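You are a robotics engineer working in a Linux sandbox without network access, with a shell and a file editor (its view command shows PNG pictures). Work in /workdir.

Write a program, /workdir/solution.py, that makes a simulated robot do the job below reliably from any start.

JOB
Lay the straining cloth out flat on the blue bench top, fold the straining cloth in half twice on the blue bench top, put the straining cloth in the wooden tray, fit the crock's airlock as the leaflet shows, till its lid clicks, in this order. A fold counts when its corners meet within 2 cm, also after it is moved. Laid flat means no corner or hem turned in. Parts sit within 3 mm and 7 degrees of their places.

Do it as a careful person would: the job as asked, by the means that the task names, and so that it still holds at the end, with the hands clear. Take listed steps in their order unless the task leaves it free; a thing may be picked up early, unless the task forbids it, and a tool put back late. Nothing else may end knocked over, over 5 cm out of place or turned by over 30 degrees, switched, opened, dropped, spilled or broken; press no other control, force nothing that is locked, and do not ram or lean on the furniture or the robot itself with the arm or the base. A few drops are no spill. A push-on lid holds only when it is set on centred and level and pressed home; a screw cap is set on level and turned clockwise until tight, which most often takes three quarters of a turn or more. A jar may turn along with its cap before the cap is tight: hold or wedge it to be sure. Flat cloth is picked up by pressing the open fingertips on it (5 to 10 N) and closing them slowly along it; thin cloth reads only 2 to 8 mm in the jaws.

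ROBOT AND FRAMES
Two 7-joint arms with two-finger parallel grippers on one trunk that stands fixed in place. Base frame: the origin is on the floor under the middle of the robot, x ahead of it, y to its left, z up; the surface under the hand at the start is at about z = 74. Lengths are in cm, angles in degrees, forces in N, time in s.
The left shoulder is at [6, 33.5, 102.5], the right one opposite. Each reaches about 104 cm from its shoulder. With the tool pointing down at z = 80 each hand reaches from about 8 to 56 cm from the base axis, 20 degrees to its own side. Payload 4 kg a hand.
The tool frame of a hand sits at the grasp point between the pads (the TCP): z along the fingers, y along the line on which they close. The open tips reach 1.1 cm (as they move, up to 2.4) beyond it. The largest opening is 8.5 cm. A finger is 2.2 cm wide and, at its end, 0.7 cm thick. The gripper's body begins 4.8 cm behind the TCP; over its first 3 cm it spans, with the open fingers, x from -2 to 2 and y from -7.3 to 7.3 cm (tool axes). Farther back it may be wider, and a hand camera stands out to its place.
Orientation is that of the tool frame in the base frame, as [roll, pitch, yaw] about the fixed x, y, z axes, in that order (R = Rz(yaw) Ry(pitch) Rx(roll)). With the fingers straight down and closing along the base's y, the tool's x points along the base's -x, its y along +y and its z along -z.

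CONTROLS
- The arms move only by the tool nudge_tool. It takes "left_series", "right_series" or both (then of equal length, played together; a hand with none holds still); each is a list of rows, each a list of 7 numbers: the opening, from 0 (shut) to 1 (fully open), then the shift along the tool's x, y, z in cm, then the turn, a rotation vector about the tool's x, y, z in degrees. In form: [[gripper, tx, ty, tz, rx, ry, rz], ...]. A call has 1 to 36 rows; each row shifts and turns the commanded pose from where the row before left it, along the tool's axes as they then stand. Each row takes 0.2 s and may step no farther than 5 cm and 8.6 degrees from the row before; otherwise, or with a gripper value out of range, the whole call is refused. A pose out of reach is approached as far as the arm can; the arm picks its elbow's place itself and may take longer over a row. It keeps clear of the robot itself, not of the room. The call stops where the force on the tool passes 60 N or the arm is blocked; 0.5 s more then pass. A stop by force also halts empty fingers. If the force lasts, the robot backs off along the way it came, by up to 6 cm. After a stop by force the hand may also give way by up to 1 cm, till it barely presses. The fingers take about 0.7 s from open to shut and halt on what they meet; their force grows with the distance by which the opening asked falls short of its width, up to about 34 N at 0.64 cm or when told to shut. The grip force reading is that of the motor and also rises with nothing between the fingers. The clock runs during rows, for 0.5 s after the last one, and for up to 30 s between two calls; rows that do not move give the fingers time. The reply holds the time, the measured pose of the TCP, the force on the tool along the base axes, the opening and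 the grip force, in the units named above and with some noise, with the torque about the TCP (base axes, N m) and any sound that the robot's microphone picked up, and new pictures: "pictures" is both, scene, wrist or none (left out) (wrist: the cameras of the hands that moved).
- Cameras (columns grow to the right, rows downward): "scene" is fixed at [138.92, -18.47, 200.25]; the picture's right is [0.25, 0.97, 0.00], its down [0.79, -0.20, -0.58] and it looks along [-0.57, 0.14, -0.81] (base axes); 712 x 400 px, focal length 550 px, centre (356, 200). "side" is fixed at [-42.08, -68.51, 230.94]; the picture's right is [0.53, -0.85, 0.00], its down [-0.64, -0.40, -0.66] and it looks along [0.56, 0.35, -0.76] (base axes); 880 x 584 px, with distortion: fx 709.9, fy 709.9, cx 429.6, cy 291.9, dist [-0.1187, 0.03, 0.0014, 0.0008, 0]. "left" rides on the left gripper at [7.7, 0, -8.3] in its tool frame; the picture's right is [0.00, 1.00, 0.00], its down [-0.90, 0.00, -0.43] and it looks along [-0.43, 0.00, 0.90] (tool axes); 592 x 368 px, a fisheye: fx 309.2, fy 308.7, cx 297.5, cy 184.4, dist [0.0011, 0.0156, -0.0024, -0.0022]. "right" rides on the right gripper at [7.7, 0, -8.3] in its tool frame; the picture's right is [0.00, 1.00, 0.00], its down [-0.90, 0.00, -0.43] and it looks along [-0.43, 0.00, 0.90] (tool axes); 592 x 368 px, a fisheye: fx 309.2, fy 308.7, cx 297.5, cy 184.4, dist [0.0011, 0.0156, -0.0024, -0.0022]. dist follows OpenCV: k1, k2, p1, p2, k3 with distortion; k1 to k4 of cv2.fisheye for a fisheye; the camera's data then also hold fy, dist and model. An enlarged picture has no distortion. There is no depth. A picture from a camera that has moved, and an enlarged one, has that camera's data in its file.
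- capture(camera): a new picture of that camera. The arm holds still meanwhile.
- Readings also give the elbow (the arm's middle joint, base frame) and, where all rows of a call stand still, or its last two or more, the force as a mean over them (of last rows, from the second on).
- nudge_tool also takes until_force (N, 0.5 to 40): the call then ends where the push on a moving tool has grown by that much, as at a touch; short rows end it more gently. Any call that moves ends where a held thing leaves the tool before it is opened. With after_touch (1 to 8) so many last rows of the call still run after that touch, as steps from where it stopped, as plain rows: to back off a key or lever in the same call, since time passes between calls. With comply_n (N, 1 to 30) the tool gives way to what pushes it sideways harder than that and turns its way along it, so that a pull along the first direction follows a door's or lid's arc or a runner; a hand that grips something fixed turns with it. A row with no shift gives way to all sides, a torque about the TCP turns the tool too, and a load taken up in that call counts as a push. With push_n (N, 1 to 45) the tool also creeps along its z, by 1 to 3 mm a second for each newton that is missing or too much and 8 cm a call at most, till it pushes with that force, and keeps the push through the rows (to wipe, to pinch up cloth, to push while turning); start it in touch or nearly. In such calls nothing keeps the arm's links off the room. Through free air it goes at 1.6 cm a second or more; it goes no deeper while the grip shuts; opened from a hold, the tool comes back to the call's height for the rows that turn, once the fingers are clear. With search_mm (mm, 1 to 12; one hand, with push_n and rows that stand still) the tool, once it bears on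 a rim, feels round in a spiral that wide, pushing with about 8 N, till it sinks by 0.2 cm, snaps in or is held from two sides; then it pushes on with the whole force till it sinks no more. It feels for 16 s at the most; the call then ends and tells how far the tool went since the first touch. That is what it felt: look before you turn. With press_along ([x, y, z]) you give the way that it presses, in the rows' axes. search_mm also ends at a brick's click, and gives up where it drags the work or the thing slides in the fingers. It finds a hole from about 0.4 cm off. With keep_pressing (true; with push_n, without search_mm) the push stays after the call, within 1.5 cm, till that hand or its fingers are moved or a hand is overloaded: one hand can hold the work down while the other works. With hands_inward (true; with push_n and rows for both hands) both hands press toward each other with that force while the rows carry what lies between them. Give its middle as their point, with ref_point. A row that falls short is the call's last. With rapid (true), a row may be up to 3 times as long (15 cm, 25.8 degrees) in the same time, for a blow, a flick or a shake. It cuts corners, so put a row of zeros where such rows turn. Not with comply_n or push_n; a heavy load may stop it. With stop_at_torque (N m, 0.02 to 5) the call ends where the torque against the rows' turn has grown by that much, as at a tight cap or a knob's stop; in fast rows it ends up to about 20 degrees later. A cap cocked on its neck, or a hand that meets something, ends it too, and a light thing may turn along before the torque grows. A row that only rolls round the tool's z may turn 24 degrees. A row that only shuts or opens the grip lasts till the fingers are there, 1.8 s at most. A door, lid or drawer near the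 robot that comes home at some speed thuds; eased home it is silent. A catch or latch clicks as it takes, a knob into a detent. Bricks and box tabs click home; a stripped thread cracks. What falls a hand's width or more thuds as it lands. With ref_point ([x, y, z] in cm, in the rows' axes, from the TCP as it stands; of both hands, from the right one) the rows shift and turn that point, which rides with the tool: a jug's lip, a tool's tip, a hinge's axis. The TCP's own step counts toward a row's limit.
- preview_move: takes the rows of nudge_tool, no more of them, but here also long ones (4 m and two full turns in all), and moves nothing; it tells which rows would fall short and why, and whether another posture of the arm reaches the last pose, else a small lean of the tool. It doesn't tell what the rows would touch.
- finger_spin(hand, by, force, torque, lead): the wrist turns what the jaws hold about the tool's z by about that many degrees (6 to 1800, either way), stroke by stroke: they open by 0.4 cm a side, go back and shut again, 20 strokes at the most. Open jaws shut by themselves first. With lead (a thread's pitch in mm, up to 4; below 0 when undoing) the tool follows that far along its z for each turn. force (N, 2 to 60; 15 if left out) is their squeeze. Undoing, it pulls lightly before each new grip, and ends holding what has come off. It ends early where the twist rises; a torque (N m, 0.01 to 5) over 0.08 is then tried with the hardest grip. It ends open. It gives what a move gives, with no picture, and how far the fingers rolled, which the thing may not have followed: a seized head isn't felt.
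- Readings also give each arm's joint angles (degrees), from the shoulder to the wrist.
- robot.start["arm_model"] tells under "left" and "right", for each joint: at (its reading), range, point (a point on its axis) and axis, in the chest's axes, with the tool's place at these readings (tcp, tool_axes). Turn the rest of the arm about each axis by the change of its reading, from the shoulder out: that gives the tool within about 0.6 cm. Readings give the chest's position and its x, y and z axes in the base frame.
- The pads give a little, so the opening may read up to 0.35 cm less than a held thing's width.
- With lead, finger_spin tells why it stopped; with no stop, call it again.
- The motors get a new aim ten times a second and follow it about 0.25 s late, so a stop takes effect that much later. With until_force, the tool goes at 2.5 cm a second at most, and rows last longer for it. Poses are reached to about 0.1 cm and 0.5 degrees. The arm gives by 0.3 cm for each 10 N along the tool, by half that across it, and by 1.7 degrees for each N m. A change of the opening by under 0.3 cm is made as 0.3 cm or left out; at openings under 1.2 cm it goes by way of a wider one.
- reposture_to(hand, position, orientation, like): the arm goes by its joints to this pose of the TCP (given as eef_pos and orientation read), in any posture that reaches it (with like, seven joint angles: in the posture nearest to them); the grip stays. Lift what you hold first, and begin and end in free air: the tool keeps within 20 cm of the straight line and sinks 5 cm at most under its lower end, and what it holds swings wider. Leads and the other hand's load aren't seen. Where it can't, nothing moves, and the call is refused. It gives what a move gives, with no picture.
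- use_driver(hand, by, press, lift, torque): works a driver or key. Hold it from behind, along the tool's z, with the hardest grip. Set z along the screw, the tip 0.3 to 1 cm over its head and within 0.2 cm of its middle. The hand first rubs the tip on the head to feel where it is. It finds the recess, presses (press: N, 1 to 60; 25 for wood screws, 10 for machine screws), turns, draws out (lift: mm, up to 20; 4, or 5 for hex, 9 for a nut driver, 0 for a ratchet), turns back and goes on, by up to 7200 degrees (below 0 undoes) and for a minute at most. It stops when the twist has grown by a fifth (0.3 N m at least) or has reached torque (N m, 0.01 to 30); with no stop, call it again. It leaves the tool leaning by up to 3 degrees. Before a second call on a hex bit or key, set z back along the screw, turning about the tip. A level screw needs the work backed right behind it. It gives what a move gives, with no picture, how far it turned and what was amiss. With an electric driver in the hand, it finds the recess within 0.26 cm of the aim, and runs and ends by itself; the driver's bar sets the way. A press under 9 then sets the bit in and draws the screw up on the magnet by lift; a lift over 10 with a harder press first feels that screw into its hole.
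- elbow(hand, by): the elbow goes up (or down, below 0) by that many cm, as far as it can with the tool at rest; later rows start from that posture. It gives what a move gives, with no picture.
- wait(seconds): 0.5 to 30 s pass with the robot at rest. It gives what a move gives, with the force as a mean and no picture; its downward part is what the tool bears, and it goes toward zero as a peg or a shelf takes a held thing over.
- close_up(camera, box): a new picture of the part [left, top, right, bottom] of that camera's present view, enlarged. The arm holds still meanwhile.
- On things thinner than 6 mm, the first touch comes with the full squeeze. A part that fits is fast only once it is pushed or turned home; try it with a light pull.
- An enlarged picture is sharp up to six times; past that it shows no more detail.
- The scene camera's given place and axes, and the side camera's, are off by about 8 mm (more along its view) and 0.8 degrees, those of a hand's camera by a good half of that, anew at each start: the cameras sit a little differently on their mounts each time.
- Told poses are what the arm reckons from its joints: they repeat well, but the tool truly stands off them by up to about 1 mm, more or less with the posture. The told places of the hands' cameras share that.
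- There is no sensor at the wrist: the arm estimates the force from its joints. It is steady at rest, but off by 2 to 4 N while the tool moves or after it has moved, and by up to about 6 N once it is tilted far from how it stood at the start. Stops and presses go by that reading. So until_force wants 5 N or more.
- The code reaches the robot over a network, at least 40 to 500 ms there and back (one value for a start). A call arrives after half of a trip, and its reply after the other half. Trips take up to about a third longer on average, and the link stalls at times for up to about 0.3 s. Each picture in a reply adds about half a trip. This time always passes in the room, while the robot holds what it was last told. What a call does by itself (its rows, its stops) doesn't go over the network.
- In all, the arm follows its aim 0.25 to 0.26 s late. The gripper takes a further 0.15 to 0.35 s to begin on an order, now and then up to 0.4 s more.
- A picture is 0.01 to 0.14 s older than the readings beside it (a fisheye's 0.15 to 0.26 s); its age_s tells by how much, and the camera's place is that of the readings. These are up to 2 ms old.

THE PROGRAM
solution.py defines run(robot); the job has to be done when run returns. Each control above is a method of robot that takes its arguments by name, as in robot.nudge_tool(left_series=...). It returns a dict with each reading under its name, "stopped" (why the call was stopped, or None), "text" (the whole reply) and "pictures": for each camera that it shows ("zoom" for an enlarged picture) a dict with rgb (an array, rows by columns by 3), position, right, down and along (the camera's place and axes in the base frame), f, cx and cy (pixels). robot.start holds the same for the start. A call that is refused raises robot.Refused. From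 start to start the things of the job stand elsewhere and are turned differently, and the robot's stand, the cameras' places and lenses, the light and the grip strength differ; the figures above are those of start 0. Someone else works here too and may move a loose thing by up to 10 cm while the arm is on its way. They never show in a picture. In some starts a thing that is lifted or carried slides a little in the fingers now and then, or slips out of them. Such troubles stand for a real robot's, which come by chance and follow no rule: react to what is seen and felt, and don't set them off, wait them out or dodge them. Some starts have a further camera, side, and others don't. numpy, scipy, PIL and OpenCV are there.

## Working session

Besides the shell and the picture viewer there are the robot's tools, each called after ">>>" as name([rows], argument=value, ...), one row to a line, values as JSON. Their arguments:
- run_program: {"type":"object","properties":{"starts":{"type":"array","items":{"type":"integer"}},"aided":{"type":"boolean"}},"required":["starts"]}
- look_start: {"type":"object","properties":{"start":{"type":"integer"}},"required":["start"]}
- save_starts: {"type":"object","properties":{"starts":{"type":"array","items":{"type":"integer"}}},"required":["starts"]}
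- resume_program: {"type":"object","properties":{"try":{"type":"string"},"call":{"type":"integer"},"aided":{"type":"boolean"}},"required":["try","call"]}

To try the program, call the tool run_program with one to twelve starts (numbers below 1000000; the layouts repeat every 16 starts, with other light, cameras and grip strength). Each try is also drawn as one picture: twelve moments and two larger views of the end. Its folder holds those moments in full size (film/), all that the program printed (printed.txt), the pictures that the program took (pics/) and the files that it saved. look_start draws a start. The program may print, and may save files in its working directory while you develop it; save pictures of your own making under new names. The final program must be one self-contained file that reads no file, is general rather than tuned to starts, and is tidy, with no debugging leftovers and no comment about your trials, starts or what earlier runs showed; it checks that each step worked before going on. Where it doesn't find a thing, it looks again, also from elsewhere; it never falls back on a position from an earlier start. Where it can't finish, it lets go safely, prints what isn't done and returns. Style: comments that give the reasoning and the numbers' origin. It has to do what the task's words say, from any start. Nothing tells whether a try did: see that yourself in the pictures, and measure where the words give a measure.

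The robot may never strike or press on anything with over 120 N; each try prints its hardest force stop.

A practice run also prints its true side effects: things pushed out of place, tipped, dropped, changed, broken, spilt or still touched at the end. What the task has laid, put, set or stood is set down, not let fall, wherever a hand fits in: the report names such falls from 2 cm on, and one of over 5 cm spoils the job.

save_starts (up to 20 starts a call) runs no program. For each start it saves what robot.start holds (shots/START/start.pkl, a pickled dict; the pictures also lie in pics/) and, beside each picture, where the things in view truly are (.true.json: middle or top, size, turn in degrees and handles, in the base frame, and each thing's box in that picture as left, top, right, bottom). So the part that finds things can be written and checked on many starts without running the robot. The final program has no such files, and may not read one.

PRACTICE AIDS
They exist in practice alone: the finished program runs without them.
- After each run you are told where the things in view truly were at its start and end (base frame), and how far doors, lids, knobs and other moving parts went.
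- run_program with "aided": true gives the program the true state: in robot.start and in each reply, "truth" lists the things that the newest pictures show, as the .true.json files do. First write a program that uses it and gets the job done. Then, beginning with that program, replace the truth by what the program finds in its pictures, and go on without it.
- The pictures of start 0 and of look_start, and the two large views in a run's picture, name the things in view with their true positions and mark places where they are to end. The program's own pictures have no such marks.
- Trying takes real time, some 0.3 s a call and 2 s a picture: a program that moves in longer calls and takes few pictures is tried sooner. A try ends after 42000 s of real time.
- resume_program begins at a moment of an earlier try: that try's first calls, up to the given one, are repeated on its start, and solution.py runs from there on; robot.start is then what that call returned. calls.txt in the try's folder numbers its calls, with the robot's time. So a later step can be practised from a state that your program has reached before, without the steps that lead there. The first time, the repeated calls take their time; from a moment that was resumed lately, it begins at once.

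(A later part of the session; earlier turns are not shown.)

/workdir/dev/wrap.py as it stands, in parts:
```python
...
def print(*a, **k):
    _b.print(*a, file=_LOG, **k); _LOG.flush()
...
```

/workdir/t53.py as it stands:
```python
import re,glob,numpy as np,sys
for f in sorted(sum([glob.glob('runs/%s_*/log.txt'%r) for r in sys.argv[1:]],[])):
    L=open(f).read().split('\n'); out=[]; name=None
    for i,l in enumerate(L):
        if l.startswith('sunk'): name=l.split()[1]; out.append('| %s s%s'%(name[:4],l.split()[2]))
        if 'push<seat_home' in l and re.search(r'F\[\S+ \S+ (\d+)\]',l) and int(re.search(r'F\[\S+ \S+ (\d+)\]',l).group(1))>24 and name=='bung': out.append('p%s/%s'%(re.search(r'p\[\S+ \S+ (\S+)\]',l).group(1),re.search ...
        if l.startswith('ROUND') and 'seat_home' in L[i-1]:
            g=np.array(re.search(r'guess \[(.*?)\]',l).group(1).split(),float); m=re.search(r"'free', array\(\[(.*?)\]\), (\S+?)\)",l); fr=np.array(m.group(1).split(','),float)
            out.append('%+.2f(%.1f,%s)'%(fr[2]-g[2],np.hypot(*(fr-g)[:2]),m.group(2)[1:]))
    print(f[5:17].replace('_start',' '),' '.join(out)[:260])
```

```bash
cd /workdir && python3 t53.py 029 031 032 2>&1 | tail -50 | cut -c1-260; grep -n -E 'ROUND|sunk|Fitting|LIFT' runs/032_start215/log.txt | cut -c1-230 | sed -n 1,40p
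```

```text
029 48/ | ring s2.36 -0.11(0.0,.78) | bung s0.73 p91.6/30 +0.65(0.1,.87) p92.9/40 -0.09(0.1,.87) | cup s2.19 -0.19(0.1,.87) | floa s3.06 +0.00(0.0,.92) | lid s0.49 -0.04(0.1,.75)
029 53/ | ring s2.39 +0.00(0.0,.77) | bung s1.53 p91.7/30 -0.01(0.1,.89) | cup s2.2 +0.06(0.0,.86) | floa s2.95 +0.10(0.1,.9) | lid s0.47 -0.10(0.0,.78)
029 57/ | ring s2.36 -0.13(0.0,.8) | bung s0.82 p91.6/30 -0.08(0.1,.88) | cup s-0.09 | cup s2.1 -0.13(0.0,.84) | floa s2.87 +0.06(0.0,.93) | lid s0.52 -0.13(0.0,.77)
029 58/ | ring s2.37 -0.08(0.1,.8) | bung s1.6 p91.6/30 -0.10(0.1,.87) | cup s2.21 -0.09(0.0,.86) | floa s2.96 +0.12(0.2,.91) | lid s0.49 -0.10(0.1,.8)
029 59/ | ring s2.38 +0.03(0.1,.8) | bung s0.74 p91.7/30 +0.16(0.1,.87) | cup s2.04 +0.04(0.0,.82) | floa s2.88 +0.02(0.1,.92) | lid s0.48 -0.02(0.1,.78)
029 60/ | ring s2.34 +0.11(0.1,.8) | bung s1.52 p91.7/29 +0.04(0.1,.89) | cup s2.22 +0.08(0.1,.86) | floa s2.91 +0.11(0.1,.92)
029 61/ | ring s2.32 -0.16(0.1,.78) | bung s0.72 p91.6/31 +0.39(0.1,.88) p92.9/39 -0.22(0.1,.88) | cup s2.21 -0.13(0.0,.87)
029 62/ | ring s2.4 -0.08(0.1,.76) | bung s0.8 p91.6/31 -0.02(0.1,.87) | cup s2.13 -0.08(0.0,.86) | floa s3.06 +0.03(0.1,.91)
029 63/ | ring s2.32 -0.09(0.1,.76) | bung s0.83 p91.7/31 +0.01(0.1,.86) | cup s2.08 -0.05(0.1,.84) | floa s2.98 +0.11(0.1,.91) | lid s0.19
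029 66/ | ring s2.36 +0.00(0.1,.75) | bung s0.71 p91.7/29 +0.28(0.1,.86) | cup s-0.04 | cup s2.1 +0.08(0.1,.72) | floa s3.01 +0.12(0.1,.91) | lid s0.48 -0.09(0.0,.76)
029 67/ | ring s2.4 -0.01(0.1,.81) | bung s1.52 p91.6/30 -0.05(0.0,.89) | cup s2.19 -0.05(0.1,.87) | floa s2.96 +0.10(0.1,.91) | lid s0.48 -0.09(0.1,.8)
029 71/ | ring s2.35 +0.06(0.1,.79) | bung s0.62 p91.7/30 +0.63(0.1,.89) p93.0/39 -0.01(0.1,.89) | cup s-0.14 | cup s0.02 | cup s0.06 | cup s0.04 | cup s2.21 -0.02(0.1,.65) | floa s3.02 +0.10(0.1,.92) | lid s0.5 -0.02(0.0,.8)
031 112 | ring s2.37 +0.00(0.1,.77) | bung s0.79 p91.6/30 +0.34(0.1,.88) p92.9/39 -0.06(0.1,.88) | cup s2.23 -0.03(0.0,.86) | floa s2.95 +0.02(0.0,.91) | lid s0.49 -0.05(0.0,.76)
031 114 | ring s2.36 +0.09(0.1,.81) | bung s1.38 p91.6/30 +0.29(0.1,.87)
031 115 | ring s2.4 -0.05(0.1,.77) | bung s1.45 p91.6/30 +0.07(0.0,.86) | cup s2.22 +0.00(0.1,.68) | floa s3.01 +0.09(0.0,.89) | lid s0.49 -0.09(0.1,.79)
031 117 | ring s2.39 -0.07(0.0,.79) | bung s1.5 p91.6/30 +0.00(0.0,.88) | cup s2.2 +0.04(0.1,.88) | floa s2.99 -0.11(0.1,.91) | lid s0.5 -0.10(0.2,.8)
031 119 | ring s2.38 -0.06(0.0,.78) | bung s1.01 p91.6/29 -0.15(0.1,.88) | cup s2.17 +0.16(0.1,.66) | floa s3.07 +0.09(0.1,.9) | lid s0.48 -0.18(0.0,.79)
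031 121 | ring s2.39 -0.09(0.0,.8) | bung s0.71 p91.6/30 +0.24(0.1,.87) | cup s1.84 +0.00(0.0,.84) | floa s2.85 +0.13(0.0,.93) | lid s0.45 -0.08(0.0,.77)
031 122 | ring s2.28 +0.06(0.0,.8) | bung s1.46 p91.6/30 -0.06(0.0,.89) | cup s2.17 +0.03(0.1,.87) | floa s2.96 +0.05(0.1,.91) | lid s0.5 -0.12(0.0,.77)
031 123 | ring s2.26 +0.06(0.1,.79) | bung s0.74 p91.7/30 +0.44(0.1,.88) p93.0/38 +0.07(0.1,.89) | cup s2.19 +0.01(0.0,.85) | floa s2.88 +0.21(0.1,.92) | lid s0.45 +0.00(0.1,.77)
031 124 | ring s2.36 -0.05(0.0,.79) | bung s1.5 p91.7/30 -0.13(0.1,.88) | cup s2.2 -0.12(0.1,.87) | floa s2.91 +0.03(0.1,.92) | lid s0.49 -0.30(0.1,.76)
031 125 | ring s2.31 +0.03(0.1,.78) | bung s1.6 p91.6/29 +0.01(0.0,.87) | cup s2.21 +0.04(0.1,.86) | floa s3.02 +0.06(0.0,.9) | lid s0.48 -0.01(0.0,.79)
031 126 | ring s2.28 +0.01(0.1,.78) | bung s0.87 p91.6/30 +0.12(0.1,.87) | cup s2.13 +0.02(0.0,.85) | floa s2.92 +0.13(0.1,.91) | lid s0.48 +0.02(0.1,.77)
031 127 | ring s2.34 -0.05(0.0,.77) | bung s0.92 p91.6/30 -0.08(0.1,.87) | cup s2.21 -0.05(0.1,.88) | floa s3.02 +0.05(0.1,.91) | lid s0.48 -0.12(0.1,.76)
032 208 | ring s2.3 -0.04(0.1,.79) | bung s0.83 p91.6/30 +0.21(0.1,.88) | cup s1.95 -0.03(0.1,.87) | floa s2.96 +0.05(0.0,.92) | lid s0.48 -0.03(0.0,.79)
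032 209 | ring s2.31 -0.04(0.0,.8) | bung s0.65 p91.7/30 -0.03(0.1,.87) | cup s2.2 -0.13(0.0,.85) | floa s3.05 +0.03(0.0,.91) | lid s0.47 -0.09(0.0,.78)
032 210 | ring s2.36 +0.11(0.1,.8) | bung s0.72 p91.8/30 +0.32(0.1,.89) | cup s-0.32 | cup s-0.06 | cup s-0.36 | cup s1.84 -0.11(0.1,.74) | floa s2.94 +0.13(0.1,.92) | lid s0.48 -0.01(0.0,.78)
032 212 | ring s0.74 | ring s2.04 +0.10(0.0,.78) | bung s0.72 p91.8/30 +0.46(0.1,.87) p93.0/38 +0.04(0.1,.88) | cup s0.05 | cup s2.19 +0.16(0.1,.88) | floa s2.94 +0.18(0.0,.92) | lid s0.47 +0.05(0.1,.77)
032 214 | ring s2.32 +0.04(0.1,.69) | bung s0.84 p91.6/31 +0.10(0.1,.88) | cup s2.09 +0.02(0.1,.86) | floa s2.92 +0.04(0.0,.92) | lid s0.47 -0.05(0.1,.76)
032 215 | ring s2.33 +0.01(0.1,.78) | bung s0.75 p91.6/30 +0.30(0.1,.88) | cup s1.42 -0.41(0.9,.59) | floa s2.9 +0.30(0.1,.91) | lid s0.07 | lid s0.05 | lid s-0.26 | lid s-0.12 | lid s0.05 | lid s-0.04 | lid s0.09 | lid s0.09 | lid s0.08 | lid s0.1 | lid s-0.3
032 216 | ring s2.42 -0.10(0.1,.76) | bung s0.75 p91.6/30 +0.08(0.1,.87) | cup s2.06 +0.02(0.2,.87) | floa s2.93 +0.10(0.2,.92) | lid s0.42 -0.07(0.1,.73)
032 217 | ring s2.36 +0.04(0.1,.8) | bung s0.76 p91.7/30 -0.04(0.1,.88) | cup s2.14 +0.16(0.1,.83) | floa s2.95 +0.18(0.0,.92) | lid s0.46 -0.13(0.1,.77)
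032 218 | ring s2.39 +0.11(0.1,.77) | bung s1.52 p91.6/29 +0.11(0.1,.87) | cup s2.2 +0.06(0.0,.88) | floa s2.93 +0.20(0.1,.91) | lid s0.47 +0.09(0.1,.78)
032 221 | ring s2.3 +0.06(0.0,.77) | bung s0.7 p91.6/30 +0.14(0.1,.86) | cup s1.96 -0.03(0.1,.87) | floa s3.04 +0.09(0.1,.91) | lid s0.5 +0.10(0.1,.75)
032 222 | ring s2.37 +0.02(0.1,.8) | bung s0.93 p91.7/30 +0.03(0.1,.88) | cup s2.12 +0.06(0.0,.88) | floa s2.91 +0.08(0.1,.92) | lid s0.48 -0.32(0.0,.77)
032 223 | ring s2.37 +0.07(0.1,.78) | bung s0.7 p91.7/30 +0.12(0.1,.88) | cup s2.06 +0.05(0.2,.86) | floa s3.03 +0.16(0.1,.91) | lid s0.03 | lid s0.44 +0.01(0.1,.81)
291:ROUND guess [55.93 38.14 75.1 ] got [55.95 38.12 75.1 ] axis [0. 0. 1.] 0.71 None []
297:LIFT ring 13.9 [2.1 0.  3. ]
301:ROUND guess [65.43 39.16 92.75] got [65.52 39.1  92.75] axis [-0. -0.  1.] 0.74 ('free', array([65.54, 39.1 , 92.77]), 0.74) []
303:ROUND guess [70.46 39.01 89.2 ] got [70.37 38.74 89.2 ] axis [0. 0. 1.] 0.78 None []
306:sunk ring 2.33 [ 0.03 -0.1   0.08]
310:ROUND guess [70.37 38.74 87.9 ] got [70.4  38.82 87.9 ] axis [0. 0. 1.] 0.78 ('free', array([70.39, 38.82, 87.91]), 0.78) []
314:ROUND guess [54.71 57.36 76.8 ] got [54.73 57.54 76.8 ] axis [0. 0. 1.] 0.84 None []
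318:LIFT bung 12.6 [3.4 0.  3. ]
322:ROUND guess [65.46 38.82 94.41] got [65.51 38.79 94.41] axis [-0.  0.  1.] 0.82 ('free', array([65.51, 38.79, 94.4 ]), 0.82) []
324:ROUND guess [70.37 38.74 89.2 ] got [70.37 38.77 89.2 ] axis [0. 0. 1.] 0.78 None []
327:sunk bung 0.75 [-0.06 -0.06  0.1 ]
335:ROUND guess [70.37 38.77 90.4 ] got [70.35 38.83 90.4 ] axis [0. 0. 1.] 0.83 ('free', array([70.36, 38.84, 90.7 ]), 0.88) []
339:ROUND guess [55.62 25.49 80.4 ] got [56.36 24.29 80.4 ] axis [0. 0. 1.] 0.39 None []
347:LIFT cup 13.1 [2.9 0.  7. ]
352:ROUND guess [64.16 27.95 99.38] got [64.25 27.89 99.38] axis [0.01 0.01 1.  ] 0.82 ('free', array([64.27, 27.93, 99.3 ]), 0.84) []
354:ROUND guess [70.37 38.77 90.4 ] got [70.77 38.89 90.4 ] axis [0. 0. 1.] 0.75 None []
357:sunk cup 1.42 [-0.01 -0.03 -0.08]
365:ROUND guess [70.77 38.89 94.6 ] got [71.16 39.69 94.19] axis [0. 0. 1.] 0.59 ('free', array([71.16, 39.69, 94.19]), 0.59) []
369:ROUND guess [56.84 21.77 78.  ] got [56.97 21.57 78.  ] axis [0. 0. 1.] 0.77 None []
373:LIFT float 14.9 [1.1 0.  3. ]
377:ROUND guess [ 65.81  38.88 101.7 ] got [ 65.9   38.86 101.7 ] axis [-0.  0.  1.] 0.80 ('free', array([ 65.81,  38.86, 101.5 ]), 0.83) []
379:ROUND guess [70.77 38.89 94.6 ] got [70.63 39.19 94.6 ] axis [0. 0. 1.] 0.73 None []
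382:sunk float 2.9 [-0.11 -0.02  0.01]
386:ROUND guess [70.63 39.19 95.6 ] got [70.56 39.14 95.6 ] axis [0. 0. 1.] 0.90 ('free', array([70.57, 39.14, 95.9 ]), 0.91) []
390:ROUND guess [66.93 55.   76.2 ] got [67.11 55.2  76.2 ] axis [0. 0. 1.] 0.80 None []
394:LIFT lid 25.0 [0. 0. 3.]
398:ROUND guess [65.78 39.22 99.22] got [65.89 39.2  99.22] axis [-0. -0.  1.] 0.81 ('free', array([65.86, 39.2 , 99.15]), 0.83) []
400:ROUND guess [70.63 39.19 94.6 ] got [70.66 39.19 94.6 ] axis [0. 0. 1.] 0.69 None []
403:sunk lid 0.07 [-0.17 -0.03  0.05]
407:ROUND guess [65.57 39.23 99.25] got [65.56 39.2  99.25] axis [-0.  0.  1.] 0.82 ('free', array([65.54, 39.19, 99.2 ]), 0.83) []
409:ROUND guess [70.66 39.19 94.6 ] got [70.63 39.14 94.6 ] axis [0. 0. 1.] 0.71 None []
412:sunk lid 0.05 [ 0.08 -0.01  0.03]
416:ROUND guess [65.57 39.21 99.24] got [65.54 39.21 99.24] axis [-0.  0.  1.] 0.82 ('free', array([65.51, 39.21, 99.18]), 0.83) []
418:ROUND guess [70.63 39.14 94.6 ] got [70.62 39.14 94.6 ] axis [0. 0. 1.] 0.71 None []
421:sunk lid -0.26 [ 0.18 -0.05  0.02]
425:ROUND guess [65.64 39.21 99.29] got [65.66 39.24 99.29] axis [-0.  0.  1.] 0.81 ('free', array([65.63, 39.24, 99.22]), 0.82) []
427:ROUND guess [70.62 39.14 94.6 ] got [70.62 39.16 94.6 ] axis [0. 0. 1.] 0.73 None []
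430:sunk lid -0.12 [-0.19 -0.05 -0.07]
434:ROUND guess [65.54 39.19 99.33] got [65.54 39.15 99.33] axis [-0. -0.  1.] 0.81 ('free', array([65.5 , 39.15, 99.25]), 0.84) []
436:ROUND guess [70.62 39.16 94.6 ] got [70.58 39.13 94.6 ] axis [0. 0. 1.] 0.73 None []
```

```bash
cd /workdir && python3 -c "
import pickle
L=pickle.load(open('/tmp/layouts.pkl','rb'))
for s in (2,7):
  for k,v in L[s].items():
    if 'foot_top_z' in v: print(s,k,v)
"; grep -n -E 'ROUND|sunk|Fitting|LIFT' runs/029_start71/log.txt | cut -c1-260 | sed -n 14,34p;  grep -n -E 'ROUND|sunk|Fitting|LIFT' runs/032_start210/log.txt | cut -c1-260 | sed -n 12,30p
```

```text
2 cider crock {'name': 'cider crock', 'centre': [74.3, 15.8, 81.6], 'size': [11.5, 11.5, 15.2], 'yaw': 157.0, 'tilt': 0, 'foot_top_z': [74.0, 89.2], 'box': [216, 230, 302, 342]}
2 green neck ring {'name': 'green neck ring', 'centre': [55.9, 20.1, 74.5], 'size': [5.5, 5.5, 1.1], 'yaw': 99.0, 'tilt': 0, 'foot_top_z': [74.0, 75.1], 'box': [270, 134, 313, 175]}
2 rubber bung {'name': 'rubber bung', 'centre': [60.6, 29.5, 75.4], 'size': [3.5, 3.5, 2.8], 'yaw': -63.0, 'tilt': 0, 'foot_top_z': [74.0, 76.8], 'box': [345, 178, 373, 205]}
2 airlock cup {'name': 'airlock cup', 'centre': [50.2, 14.8, 75.7], 'size': [3.4, 3.4, 7.0], 'yaw': 83.0, 'tilt': 90, 'foot_top_z': [73.4, 78.1], 'box': [234, 86, 264, 143]}
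2 yellow float {'name': 'yellow float', 'centre': [64.0, 35.2, 76.0], 'size': [1.8, 1.8, 4.0], 'yaw': 131.0, 'tilt': 0, 'foot_top_z': [74.0, 78.0], 'box': [384, 199, 405, 224]}
2 red airlock lid {'name': 'red airlock lid', 'centre': [62.7, 42.4, 75.1], 'size': [4.1, 4.1, 2.2], 'yaw': -14.0, 'tilt': 0, 'foot_top_z': [74.0, 76.2], 'box': [422, 184, 453, 216]}
2 drilled block {'name': 'drilled block', 'centre': [45.5, 36.1, 75.5], 'size': [6.4, 6.4, 3.0], 'yaw': -90.0, 'tilt': 0, 'foot_top_z': [74.0, 77.0], 'box': [386, 55, 451, 111]}
2 wooden tray {'name': 'wooden tray', 'centre': [60.4, -44.0, 75.7], 'size': [26.0, 27.0, 3.5], 'yaw': -63.0, 'tilt': 0, 'foot_top_z': [74.0, 77.5]}
7 cider crock {'name': 'cider crock', 'centre': [70.5, 38.8, 81.6], 'size': [11.5, 11.5, 15.2], 'yaw': -137.0, 'tilt': 0, 'foot_top_z': [74.0, 89.2], 'box': [254, 216, 345, 331]}
7 green neck ring {'name': 'green neck ring', 'centre': [56.1, 38.1, 74.5], 'size': [5.5, 5.5, 1.1], 'yaw': 173.0, 'tilt': 0, 'foot_top_z': [74.0, 75.1], 'box': [273, 139, 315, 182]}
7 rubber bung {'name': 'rubber bung', 'centre': [54.9, 57.5, 75.4], 'size': [3.5, 3.5, 2.8], 'yaw': 16.0, 'tilt': 0, 'foot_top_z': [74.0, 76.8], 'box': [424, 143, 452, 172]}
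7 airlock cup {'name': 'airlock cup', 'centre': [55.3, 25.8, 75.7], 'size': [3.4, 3.4, 7.0], 'yaw': -164.0, 'tilt': 90, 'foot_top_z': [73.4, 78.0], 'box': [176, 144, 226, 178]}
7 yellow float {'name': 'yellow float', 'centre': [57.1, 21.6, 76.0], 'size': [1.8, 1.8, 4.0], 'yaw': 119.0, 'tilt': 0, 'foot_top_z': [74.0, 78.0], 'box': [161, 161, 181, 186]}
7 red airlock lid {'name': 'red airlock lid', 'centre': [67.2, 55.2, 75.1], 'size': [4.1, 4.1, 2.2], 'yaw': -23.0, 'tilt': 0, 'foot_top_z': [74.0, 76.2], 'box': [391, 216, 422, 246]}
7 drilled block {'name': 'drilled block', 'centre': [50.5, 46.1, 75.5], 'size': [6.4, 6.4, 3.0], 'yaw': -90.0, 'tilt': 0, 'foot_top_z': [74.0, 77.0], 'box': [330, 94, 390, 151]}
7 wooden tray {'name': 'wooden tray', 'centre': [70.4, -31.6, 75.7], 'size': [26.0, 27.0, 3.5], 'yaw': -63.0, 'tilt': 0, 'foot_top_z': [74.0, 77.5]}
728:ROUND guess [70.42 38.72 90.4 ] got [70.41 38.54 90.4 ] axis [0. 0. 1.] 0.73 None [('rubber bung', [70.5, 38.8, 89.0], [87.6, 90.4], 0)]
733:sunk cup -0.14 [-0.06 -0.07 -0.06]
739:ROUND guess [64.31 27.87 99.27] got [64.31 27.86 98.96] axis [-0.02 -0.03  1.  ] 0.85 ('free', array([64.31, 27.86, 98.96]), 0.85) [('airlock cup', [64.4, 28.1, 96.1], [92.5, 99.7], 2)]
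741:ROUND guess [70.41 38.54 90.4 ] got [70.42 38.53 90.4 ] axis [0. 0. 1.] 0.73 None [('rubber bung', [70.5, 38.8, 89.0], [87.6, 90.4], 0)]
746:sunk cup 0.02 [ 0.07 -0.05  0.04]
752:ROUND guess [64.36 28.13 99.32] got [64.43 28.12 99.32] axis [-0.03 -0.03  1.  ] 0.84 ('free', array([64.43, 28.11, 99.33]), 0.84) [('airlock cup', [64.5, 28.3, 96.5], [92.9, 100.0], 2)]
754:ROUND guess [70.42 38.53 90.4 ] got [70.44 38.55 90.4 ] axis [0. 0. 1.] 0.73 None [('rubber bung', [70.5, 38.8, 89.0], [87.6, 90.4], 0)]
759:sunk cup 0.06 [ 0.17 -0.07  0.07]
765:ROUND guess [64.41 28.13 99.34] got [64.36 28.14 99.34] axis [-0.03 -0.02  1.  ] 0.85 ('free', array([64.35, 28.14, 99.34]), 0.85) [('airlock cup', [64.5, 28.3, 96.5], [92.9, 100.0], 2)]
767:ROUND guess [70.44 38.55 90.4 ] got [70.43 38.55 90.4 ] axis [0. 0. 1.] 0.73 None [('rubber bung', [70.5, 38.8, 89.0], [87.6, 90.4], 0)]
772:sunk cup 0.04 [-0.15 -0.03  0.01]
778:ROUND guess [64.44 28.2  99.29] got [64.44 28.2  99.29] axis [-0.03 -0.03  1.  ] 0.84 ('free', array([64.44, 28.19, 99.31]), 0.84) [('airlock cup', [64.5, 28.4, 96.4], [92.9, 100.0], 2)]
780:ROUND guess [70.43 38.55 90.4 ] got [70.43 38.55 90.4 ] axis [0. 0. 1.] 0.72 None [('rubber bung', [70.5, 38.8, 89.0], [87.6, 90.4], 0)]
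785:sunk cup 2.21 [-0.01  0.05  0.01]
799:ROUND guess [70.43 38.55 94.6 ] got [70.37 38.49 94.6 ] axis [0. 0. 1.] 0.65 ('free', array([70.38, 38.51, 94.58]), 0.65) [('airlock cup', [70.5, 38.8, 91.7], [88.2, 95.2], 0)]
805:ROUND guess [57.22 21.96 78.  ] got [57.03 21.56 78.  ] axis [0. 0. 1.] 0.78 None [('yellow float', [57.1, 21.6, 76.0], [74.0, 78.0], 0)]
817:ROUND guess [ 65.4   38.51 101.7 ] got [ 65.45  38.5  101.7 ] axis [-0. -0.  1.] 0.81 ('free', array([ 65.4 ,  38.49, 101.58]), 0.82) [('yellow float', [65.5, 38.5, 99.6], [97.6, 101.7], 0)]
819:ROUND guess [70.43 38.55 94.6 ] got [70.47 38.75 94.6 ] axis [0. 0. 1.] 0.84 None [('airlock cup', [70.5, 38.8, 91.7], [88.2, 95.2], 0)]
824:sunk float 3.02 [ 0.05 -0.03 -0.01]
830:ROUND guess [70.47 38.75 95.6 ] got [70.49 38.68 95.6 ] axis [0. 0. 1.] 0.92 ('free', array([70.5 , 38.69, 95.7 ]), 0.92) [('yellow float', [70.5, 38.7, 93.6], [91.6, 95.6], 0)]
836:ROUND guess [67.05 54.85 76.2 ] got [67.18 55.22 76.2 ] axis [0. 0. 1.] 0.81 None [('red airlock lid', [67.2, 55.2, 75.1], [74.0, 76.2], 0)]
320:ROUND guess [74.29 15.67 90.4 ] got [74.34 15.63 90.4 ] axis [0. 0. 1.] 0.85 ('free', array([74.35, 15.63, 90.72]), 0.89) []
324:ROUND guess [51.57 15.14 80.4 ] got [52.65 14.63 80.4 ] axis [0. 0. 1.] 0.37 None []
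332:LIFT cup 14.0 [ 2. -4.  3.]
337:ROUND guess [64.72 13.17 99.32] got [64.6  13.12 99.32] axis [-0.01  0.01  1.  ] 0.78 ('free', array([64.66, 13.15, 99.13]), 0.86) []
339:ROUND guess [74.29 15.67 90.4 ] got [74.36 15.58 90.4 ] axis [0. 0. 1.] 0.81 None []
342:sunk cup -0.32 [-0.04 -0.07  0.05]
346:ROUND guess [64.88 13.08 99.36] got [64.84 13.11 99.36] axis [-0.01  0.01  1.  ] 0.79 ('free', array([64.9 , 13.11, 99.2 ]), 0.86) []
348:ROUND guess [74.36 15.58 90.4 ] got [74.37 15.57 90.4 ] axis [0. 0. 1.] 0.80 None []
351:sunk cup -0.06 [-0.03  0.05 -0.07]
355:ROUND guess [64.91 13.01 99.38] got [64.98 13.02 99.38] axis [-0.01  0.01  1.  ] 0.79 ('free', array([65.04, 13.04, 99.2 ]), 0.86) []
357:ROUND guess [74.37 15.57 90.4 ] got [74.37 15.58 90.4 ] axis [0. 0. 1.] 0.80 None []
360:sunk cup -0.36 [ 0.12  0.04 -0.  ]
364:ROUND guess [64.8  13.03 99.36] got [64.79 13.   99.36] axis [-0.01  0.    1.  ] 0.78 ('free', array([64.85, 13.02, 99.16]), 0.86) []
366:ROUND guess [74.37 15.58 90.4 ] got [74.39 15.58 90.4 ] axis [0. 0. 1.] 0.79 None []
369:sunk cup 1.84 [-0.11  0.    0.01]
377:ROUND guess [74.39 15.58 94.6 ] got [74.15 15.51 94.6 ] axis [0. 0. 1.] 0.73 ('free', array([74.26, 15.54, 94.49]), 0.74) []
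382:ROUND guess [63.89 35.02 78.  ] got [63.98 35.11 78.  ] axis [0. 0. 1.] 0.81 None []
386:LIFT float 27.3 [0. 0. 3.]
390:ROUND guess [ 69.34  15.6  101.69] got [ 69.36  15.59 101.69] axis [-0.  0.  1.] 0.83 ('free', array([ 69.35,  15.59, 101.62]), 0.83) []
```

```bash
cd /workdir && cat src/f_cloth_see.py
```

```text
# ------------------------------------------------------------------------------------------ seeing the cloth

WIDTH, LENGTH = 34.4, 39.0              # along the hems and between them
STRIPE = 3.9                            # from a hem to the middle of its pair of stripes
WHOLE = [(LENGTH, WIDTH), (WIDTH, LENGTH)]

# Corners go near left, near right, far right, far left. size is (depth, width), as it should be. The tips are
# where the cloth comes nearest to the corners, the gaps how near, and spill how far it sticks out of the rectangle.
Outline = namedtuple('Outline', 'corners angle size tips gaps spill')


def sides_of(outline):
    """Lengths of the near, right, far and left side."""
    return distance(outline.corners, np.roll(outline.corners, -1, 0))


def cloth_mask(plan, allowed):
    """The largest patch of cream with red stripes, out to the sharpest edge round it."""
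    allowed = allowed & plan.seen
    stripes = plan.coloured((30, 70), 0.3) & allowed
    burnt = plan.rgb[..., :2].min(2) > 243              # in a bright picture the cream turns white
    pale = (plan.warm > 0.05) & (plan.strength < 0.42) & (abs(plan.red) < 0.16) & (plan.light > -0.7) | burnt
    patches = plan.morph(pale & allowed | stripes, cv2.MORPH_CLOSE, 0.3)
    patches = plan.morph(patches, cv2.MORPH_OPEN, 0.4)          # without the joints of the floor
    core = largest(plan.morph(ndi.binary_fill_holes(patches), cv2.MORPH_OPEN, 1.0))
    if (core & pale).sum() < 50 * plan.density ** 2:
        return None
    # Glare turns the blue top grey, so only what is nearly as warm as the cloth, or clearly blue, is sure.
    cream, zone = np.percentile(plan.warm[core & pale], 60), plan.morph(core, cv2.MORPH_DILATE, 1.6)
    markers = np.zeros(core.shape, np.int32)
    wood = plan.morph(plan.coloured((5, 28), 0.45), cv2.MORPH_OPEN, 0.5)
    markers[(plan.warm < cream - 0.28) | wood | ~allowed | ~zone] = 1
    sure = pale & (plan.warm > cream - 0.09) | burnt | stripes
    markers[plan.morph(sure & patches & zone, cv2.MORPH_ERODE, 0.1)] = 2
    grown = cv2.watershed(np.ascontiguousarray(plan.rgb), markers) == 2
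    return ndi.binary_fill_holes(largest(plan.morph(grown, cv2.MORPH_OPEN, 0.2)))


def corner_near(picture, guess, *sides):
    """The place near guess from which two edges of the cloth run along sides. Where none shows, guess itself."""
    plan, places, steps = Plan(picture, guess, 7, TOP + 0.2), guess + grid(2.5, 0.1), []
    cream = np.clip((plan.warm + 0.28) / 0.5, 0, 1)     # 0 on the blue top
    for along, inward in (sides, sides[::-1]):
        line = places[:, None] + np.outer(np.arange(0.3, 2.8, 0.3), along)
        step = plan.at(cream, line + 0.2 * inward) - plan.at(cream, line - 0.2 * inward)
        steps.append((step * plan.at(plan.seen, line)).mean(1))
    best = np.argmax(sum(steps))
    return places[best] if min(step[best] for step in steps) > 0.2 else guess


class Cloth:
    """The cloth as one picture shows it."""

    def __init__(self, plan, mask):
        self.plan, self.mask = plan, mask
        self.open = mask.sum() / plan.density ** 2 / (WIDTH * LENGTH)
        self.centre = plan.points[mask].mean(0)
        self.rim = plan.rim(mask)
        red = plan.coloured((30, 70), 0.3) & plan.morph(mask, cv2.MORPH_ERODE, 0.2)
        self.stripes = plan.points[::2, ::2][red[::2, ::2]]

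    def outline(self, sizes):
        """The rectangle of one of the sizes that most of the rim and the stripes agree with.

        The far side counts for less: it is the one that was held last, and may be turned in.
        """
        line, best = np.arange(-60, 60, 0.1), None

        def tally(places, blur):
            return ndi.gaussian_filter1d(np.histogram(places, np.r_[line, 60])[0].astype(float), blur * 10)

        for angle in np.arange(-45, 45, 0.5):
            rim, stripes = (spun(points - self.centre, -angle) for points in (self.rim, self.stripes))
            rims, reds = [tally(each, 0.4) for each in rim.T], [tally(each, 0.9) for each in stripes.T]
            for size in sizes:
                score, middle = 0, []
                for span, edges, red, trust in zip(size, rims, reds, (0.5, 1)):
                    def at(values, offset):
                        return np.interp(line + offset, line, values)

                    below = np.cumsum(edges)
                    outside = at(below, -span / 2 - 1) + below[-1] - at(below, span / 2 + 1)
                    votes = at(edges, -span / 2) + trust * at(edges, span / 2) - 0.08 * outside
                    if span == LENGTH:
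                        votes += at(red, STRIPE - span / 2) + at(red, span / 2 - STRIPE)
                    score += votes.max()
                    middle.append(line[votes.argmax()] + 0.05)
                if best is None or score > best[0]:
                    best = (score, angle, np.array(size), np.array(middle))
        _, angle, size, middle = best
        rim = spun(self.rim - self.centre, -angle) - middle
        corners = np.array([self.corner(size / 2 - rim * signs, size) * -signs + size / 2 * signs
                            for signs in np.array([(-1, 1), (-1, -1), (1, -1), (1, 1)])])
        corners = self.centre + spun(corners + middle, angle)
        tips = self.rim[distance(self.rim[:, None], corners).argmin(0)]
        return Outline(corners, angle, size, tips, distance(tips, corners), (abs(rim) - size / 2).max())

    def front(self, depth):
        """An outline from the near side alone, which holds even where another side is turned in."""
        def straight_part(angle):
            x = spun(self.rim, -angle)[:, 0]
            lines = x.min() + np.arange(0, 3, 0.1)
            votes = np.exp(-((x[:, None] - lines) / 0.5) ** 2).sum(0)
            return votes.max(), angle, lines[votes.argmax()]

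        _, angle, line = max(map(straight_part, np.arange(-30, 30, 0.5)))
        x, y = spun(self.rim, -angle).T
        strip, near = y[abs(x - line - 1.75) < 1.25], []
        for end, inward in ((strip.max(), -1), (strip.min(), 1)):
            beside = x[(abs(y - end - 4 * inward) < 2) & (x < line + 2.5)]
            near.append((np.median(beside) if len(beside) else line, end))
        corners = spun(np.r_[near, np.array(near[::-1]) + (depth, 0)], angle)
        tips = self.rim[distance(self.rim[:, None], corners).argmin(0)]
        return Outline(corners, angle, np.array([depth, np.ptp(strip)]), tips, distance(tips, corners), 0.0)

    @staticmethod
    def corner(rim, size):
        """Where the two sides meet, with the rim given from the rectangle's corner inward. Cloth shears a little."""
        corner = np.zeros(2)
        for axis in (0, 1):
            along, off = rim[:, 1 - axis], rim[:, axis]
            near = (along > 2.5) & (along < min(14, size[1 - axis] - 2.5)) & (abs(off) < 2)
            if near.sum() > 70:
                line = np.polyfit(along[near], off[near], 1)
                if abs(line[0]) < 0.15 and np.std(off[near] - np.polyval(line, along[near])) < 0.2:
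                    corner[axis] = line[1]
        return corner

    def hem_ends(self):
        """Both ends of the longest run of stripes that shows, left one first, with the way it runs there."""
        if len(self.stripes) < 20:
            return None
        tree = linkage(self.stripes, 'single')
        runs = fcluster(tree, max(4.5, tree[-1, 2] - 0.01), 'distance')     # two hems at most; folds hide a few cm
        found = []
        for run in set(runs):
            points = self.stripes[runs == run]
            apart = distance(points[:, None], points[None])
            ends = [(points[apart[end] < 2.5].mean(0), unit(points[end] - points[apart[end] < 6].mean(0)))
                    for end in np.unravel_index(apart.argmax(), apart.shape)]
            found.append((apart.max(), sorted(ends, key=lambda end: -end[0][1])))
        length, ends = max(found, key=lambda each: each[0])
        return ends if length > 10 else None
```

```bash
cd /workdir && for s in 212 214 218 221 217 208 215; do echo == $s; grep -n -E 'take_corners<fold|fold<fold_twice<put|MISSES' runs/032_start$s/log.txt | awk '{print $2,$3,$4}' | awk '{ if ($3 ~ /^fold/ && last !~ /^fold/) print lastline, "->", $0; last=$3; lastline=$0 }'; done; for s in 112 125; do echo == $s; grep -n -E 'take_corners<fold|fold<fold_twice<put|MISSES' runs/031_start$s/log.txt | awk '{print $2,$3,$4}' | awk '{ if ($3 ~ /^fold/ && last !~ /^fold/) print lastline, "->", $0; last=$3; lastline=$0 }'; done
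```

```text
== 212
#115 t280.3 take_corners<fold<fold_twice -> #116 t281.8 fold<fold_twice<put_cloth_away
#154 t370.2 squeeze<take_corners<fold -> #155 t371.7 fold<fold_twice<put_cloth_away
== 214
#124 t284.9 squeeze<take_corners<fold -> #125 t286.3 fold<fold_twice<put_cloth_away
#162 t369.3 take_corners<fold<fold_twice -> #163 t370.9 fold<fold_twice<put_cloth_away
#343 t798.0 squeeze<take_corners<fold -> #344 t799.4 fold<fold_twice<put_cloth_away
#383 t883.5 squeeze<take_corners<fold -> #384 t884.9 fold<fold_twice<put_cloth_away
== 218
#75 t175.0 take_corners<fold<fold_twice -> #76 t176.5 fold<fold_twice<put_cloth_away
#110 t258.2 take_corners<fold<fold_twice -> #111 t259.7 fold<fold_twice<put_cloth_away
#430 t1005.5 squeeze<take_corners<fold -> #431 t1007.0 fold<fold_twice<put_cloth_away
#466 t1090.0 squeeze<take_corners<fold -> #467 t1091.4 fold<fold_twice<put_cloth_away
== 221
#140 t332.7 squeeze<take_corners<fold -> #141 t334.1 fold<fold_twice<put_cloth_away
#176 t418.9 take_corners<fold<fold_twice -> #177 t420.3 fold<fold_twice<put_cloth_away
#334 t781.7 squeeze<take_corners<fold -> #335 t783.1 fold<fold_twice<put_cloth_away
#371 t866.8 squeeze<take_corners<fold -> #372 t868.2 fold<fold_twice<put_cloth_away
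== 217
#122 t276.3 squeeze<take_corners<fold -> #123 t277.7 fold<fold_twice<put_cloth_away
#159 t362.3 squeeze<take_corners<fold -> #160 t363.7 fold<fold_twice<put_cloth_away
== 208
#140 t314.7 squeeze<take_corners<fold -> #141 t316.1 fold<fold_twice<put_cloth_away
#179 t398.8 squeeze<take_corners<fold -> #180 t400.1 fold<fold_twice<put_cloth_away
== 215
#113 t259.4 take_corners<fold<fold_twice -> #114 t260.8 fold<fold_twice<put_cloth_away
#149 t340.5 squeeze<take_corners<fold -> #150 t341.9 fold<fold_twice<put_cloth_away
== 112
#156 close_up peek<take_corners<fold -> #157 t400.9 fold<fold_twice<put_cloth_away
#206 close_up peek<take_corners<fold -> #207 t515.5 fold<fold_twice<put_cloth_away
== 125
#129 close_up peek<take_corners<fold -> #130 t288.9 fold<fold_twice<put_cloth_away
#177 close_up peek<take_corners<fold -> #178 t384.3 fold<fold_twice<put_cloth_away
```

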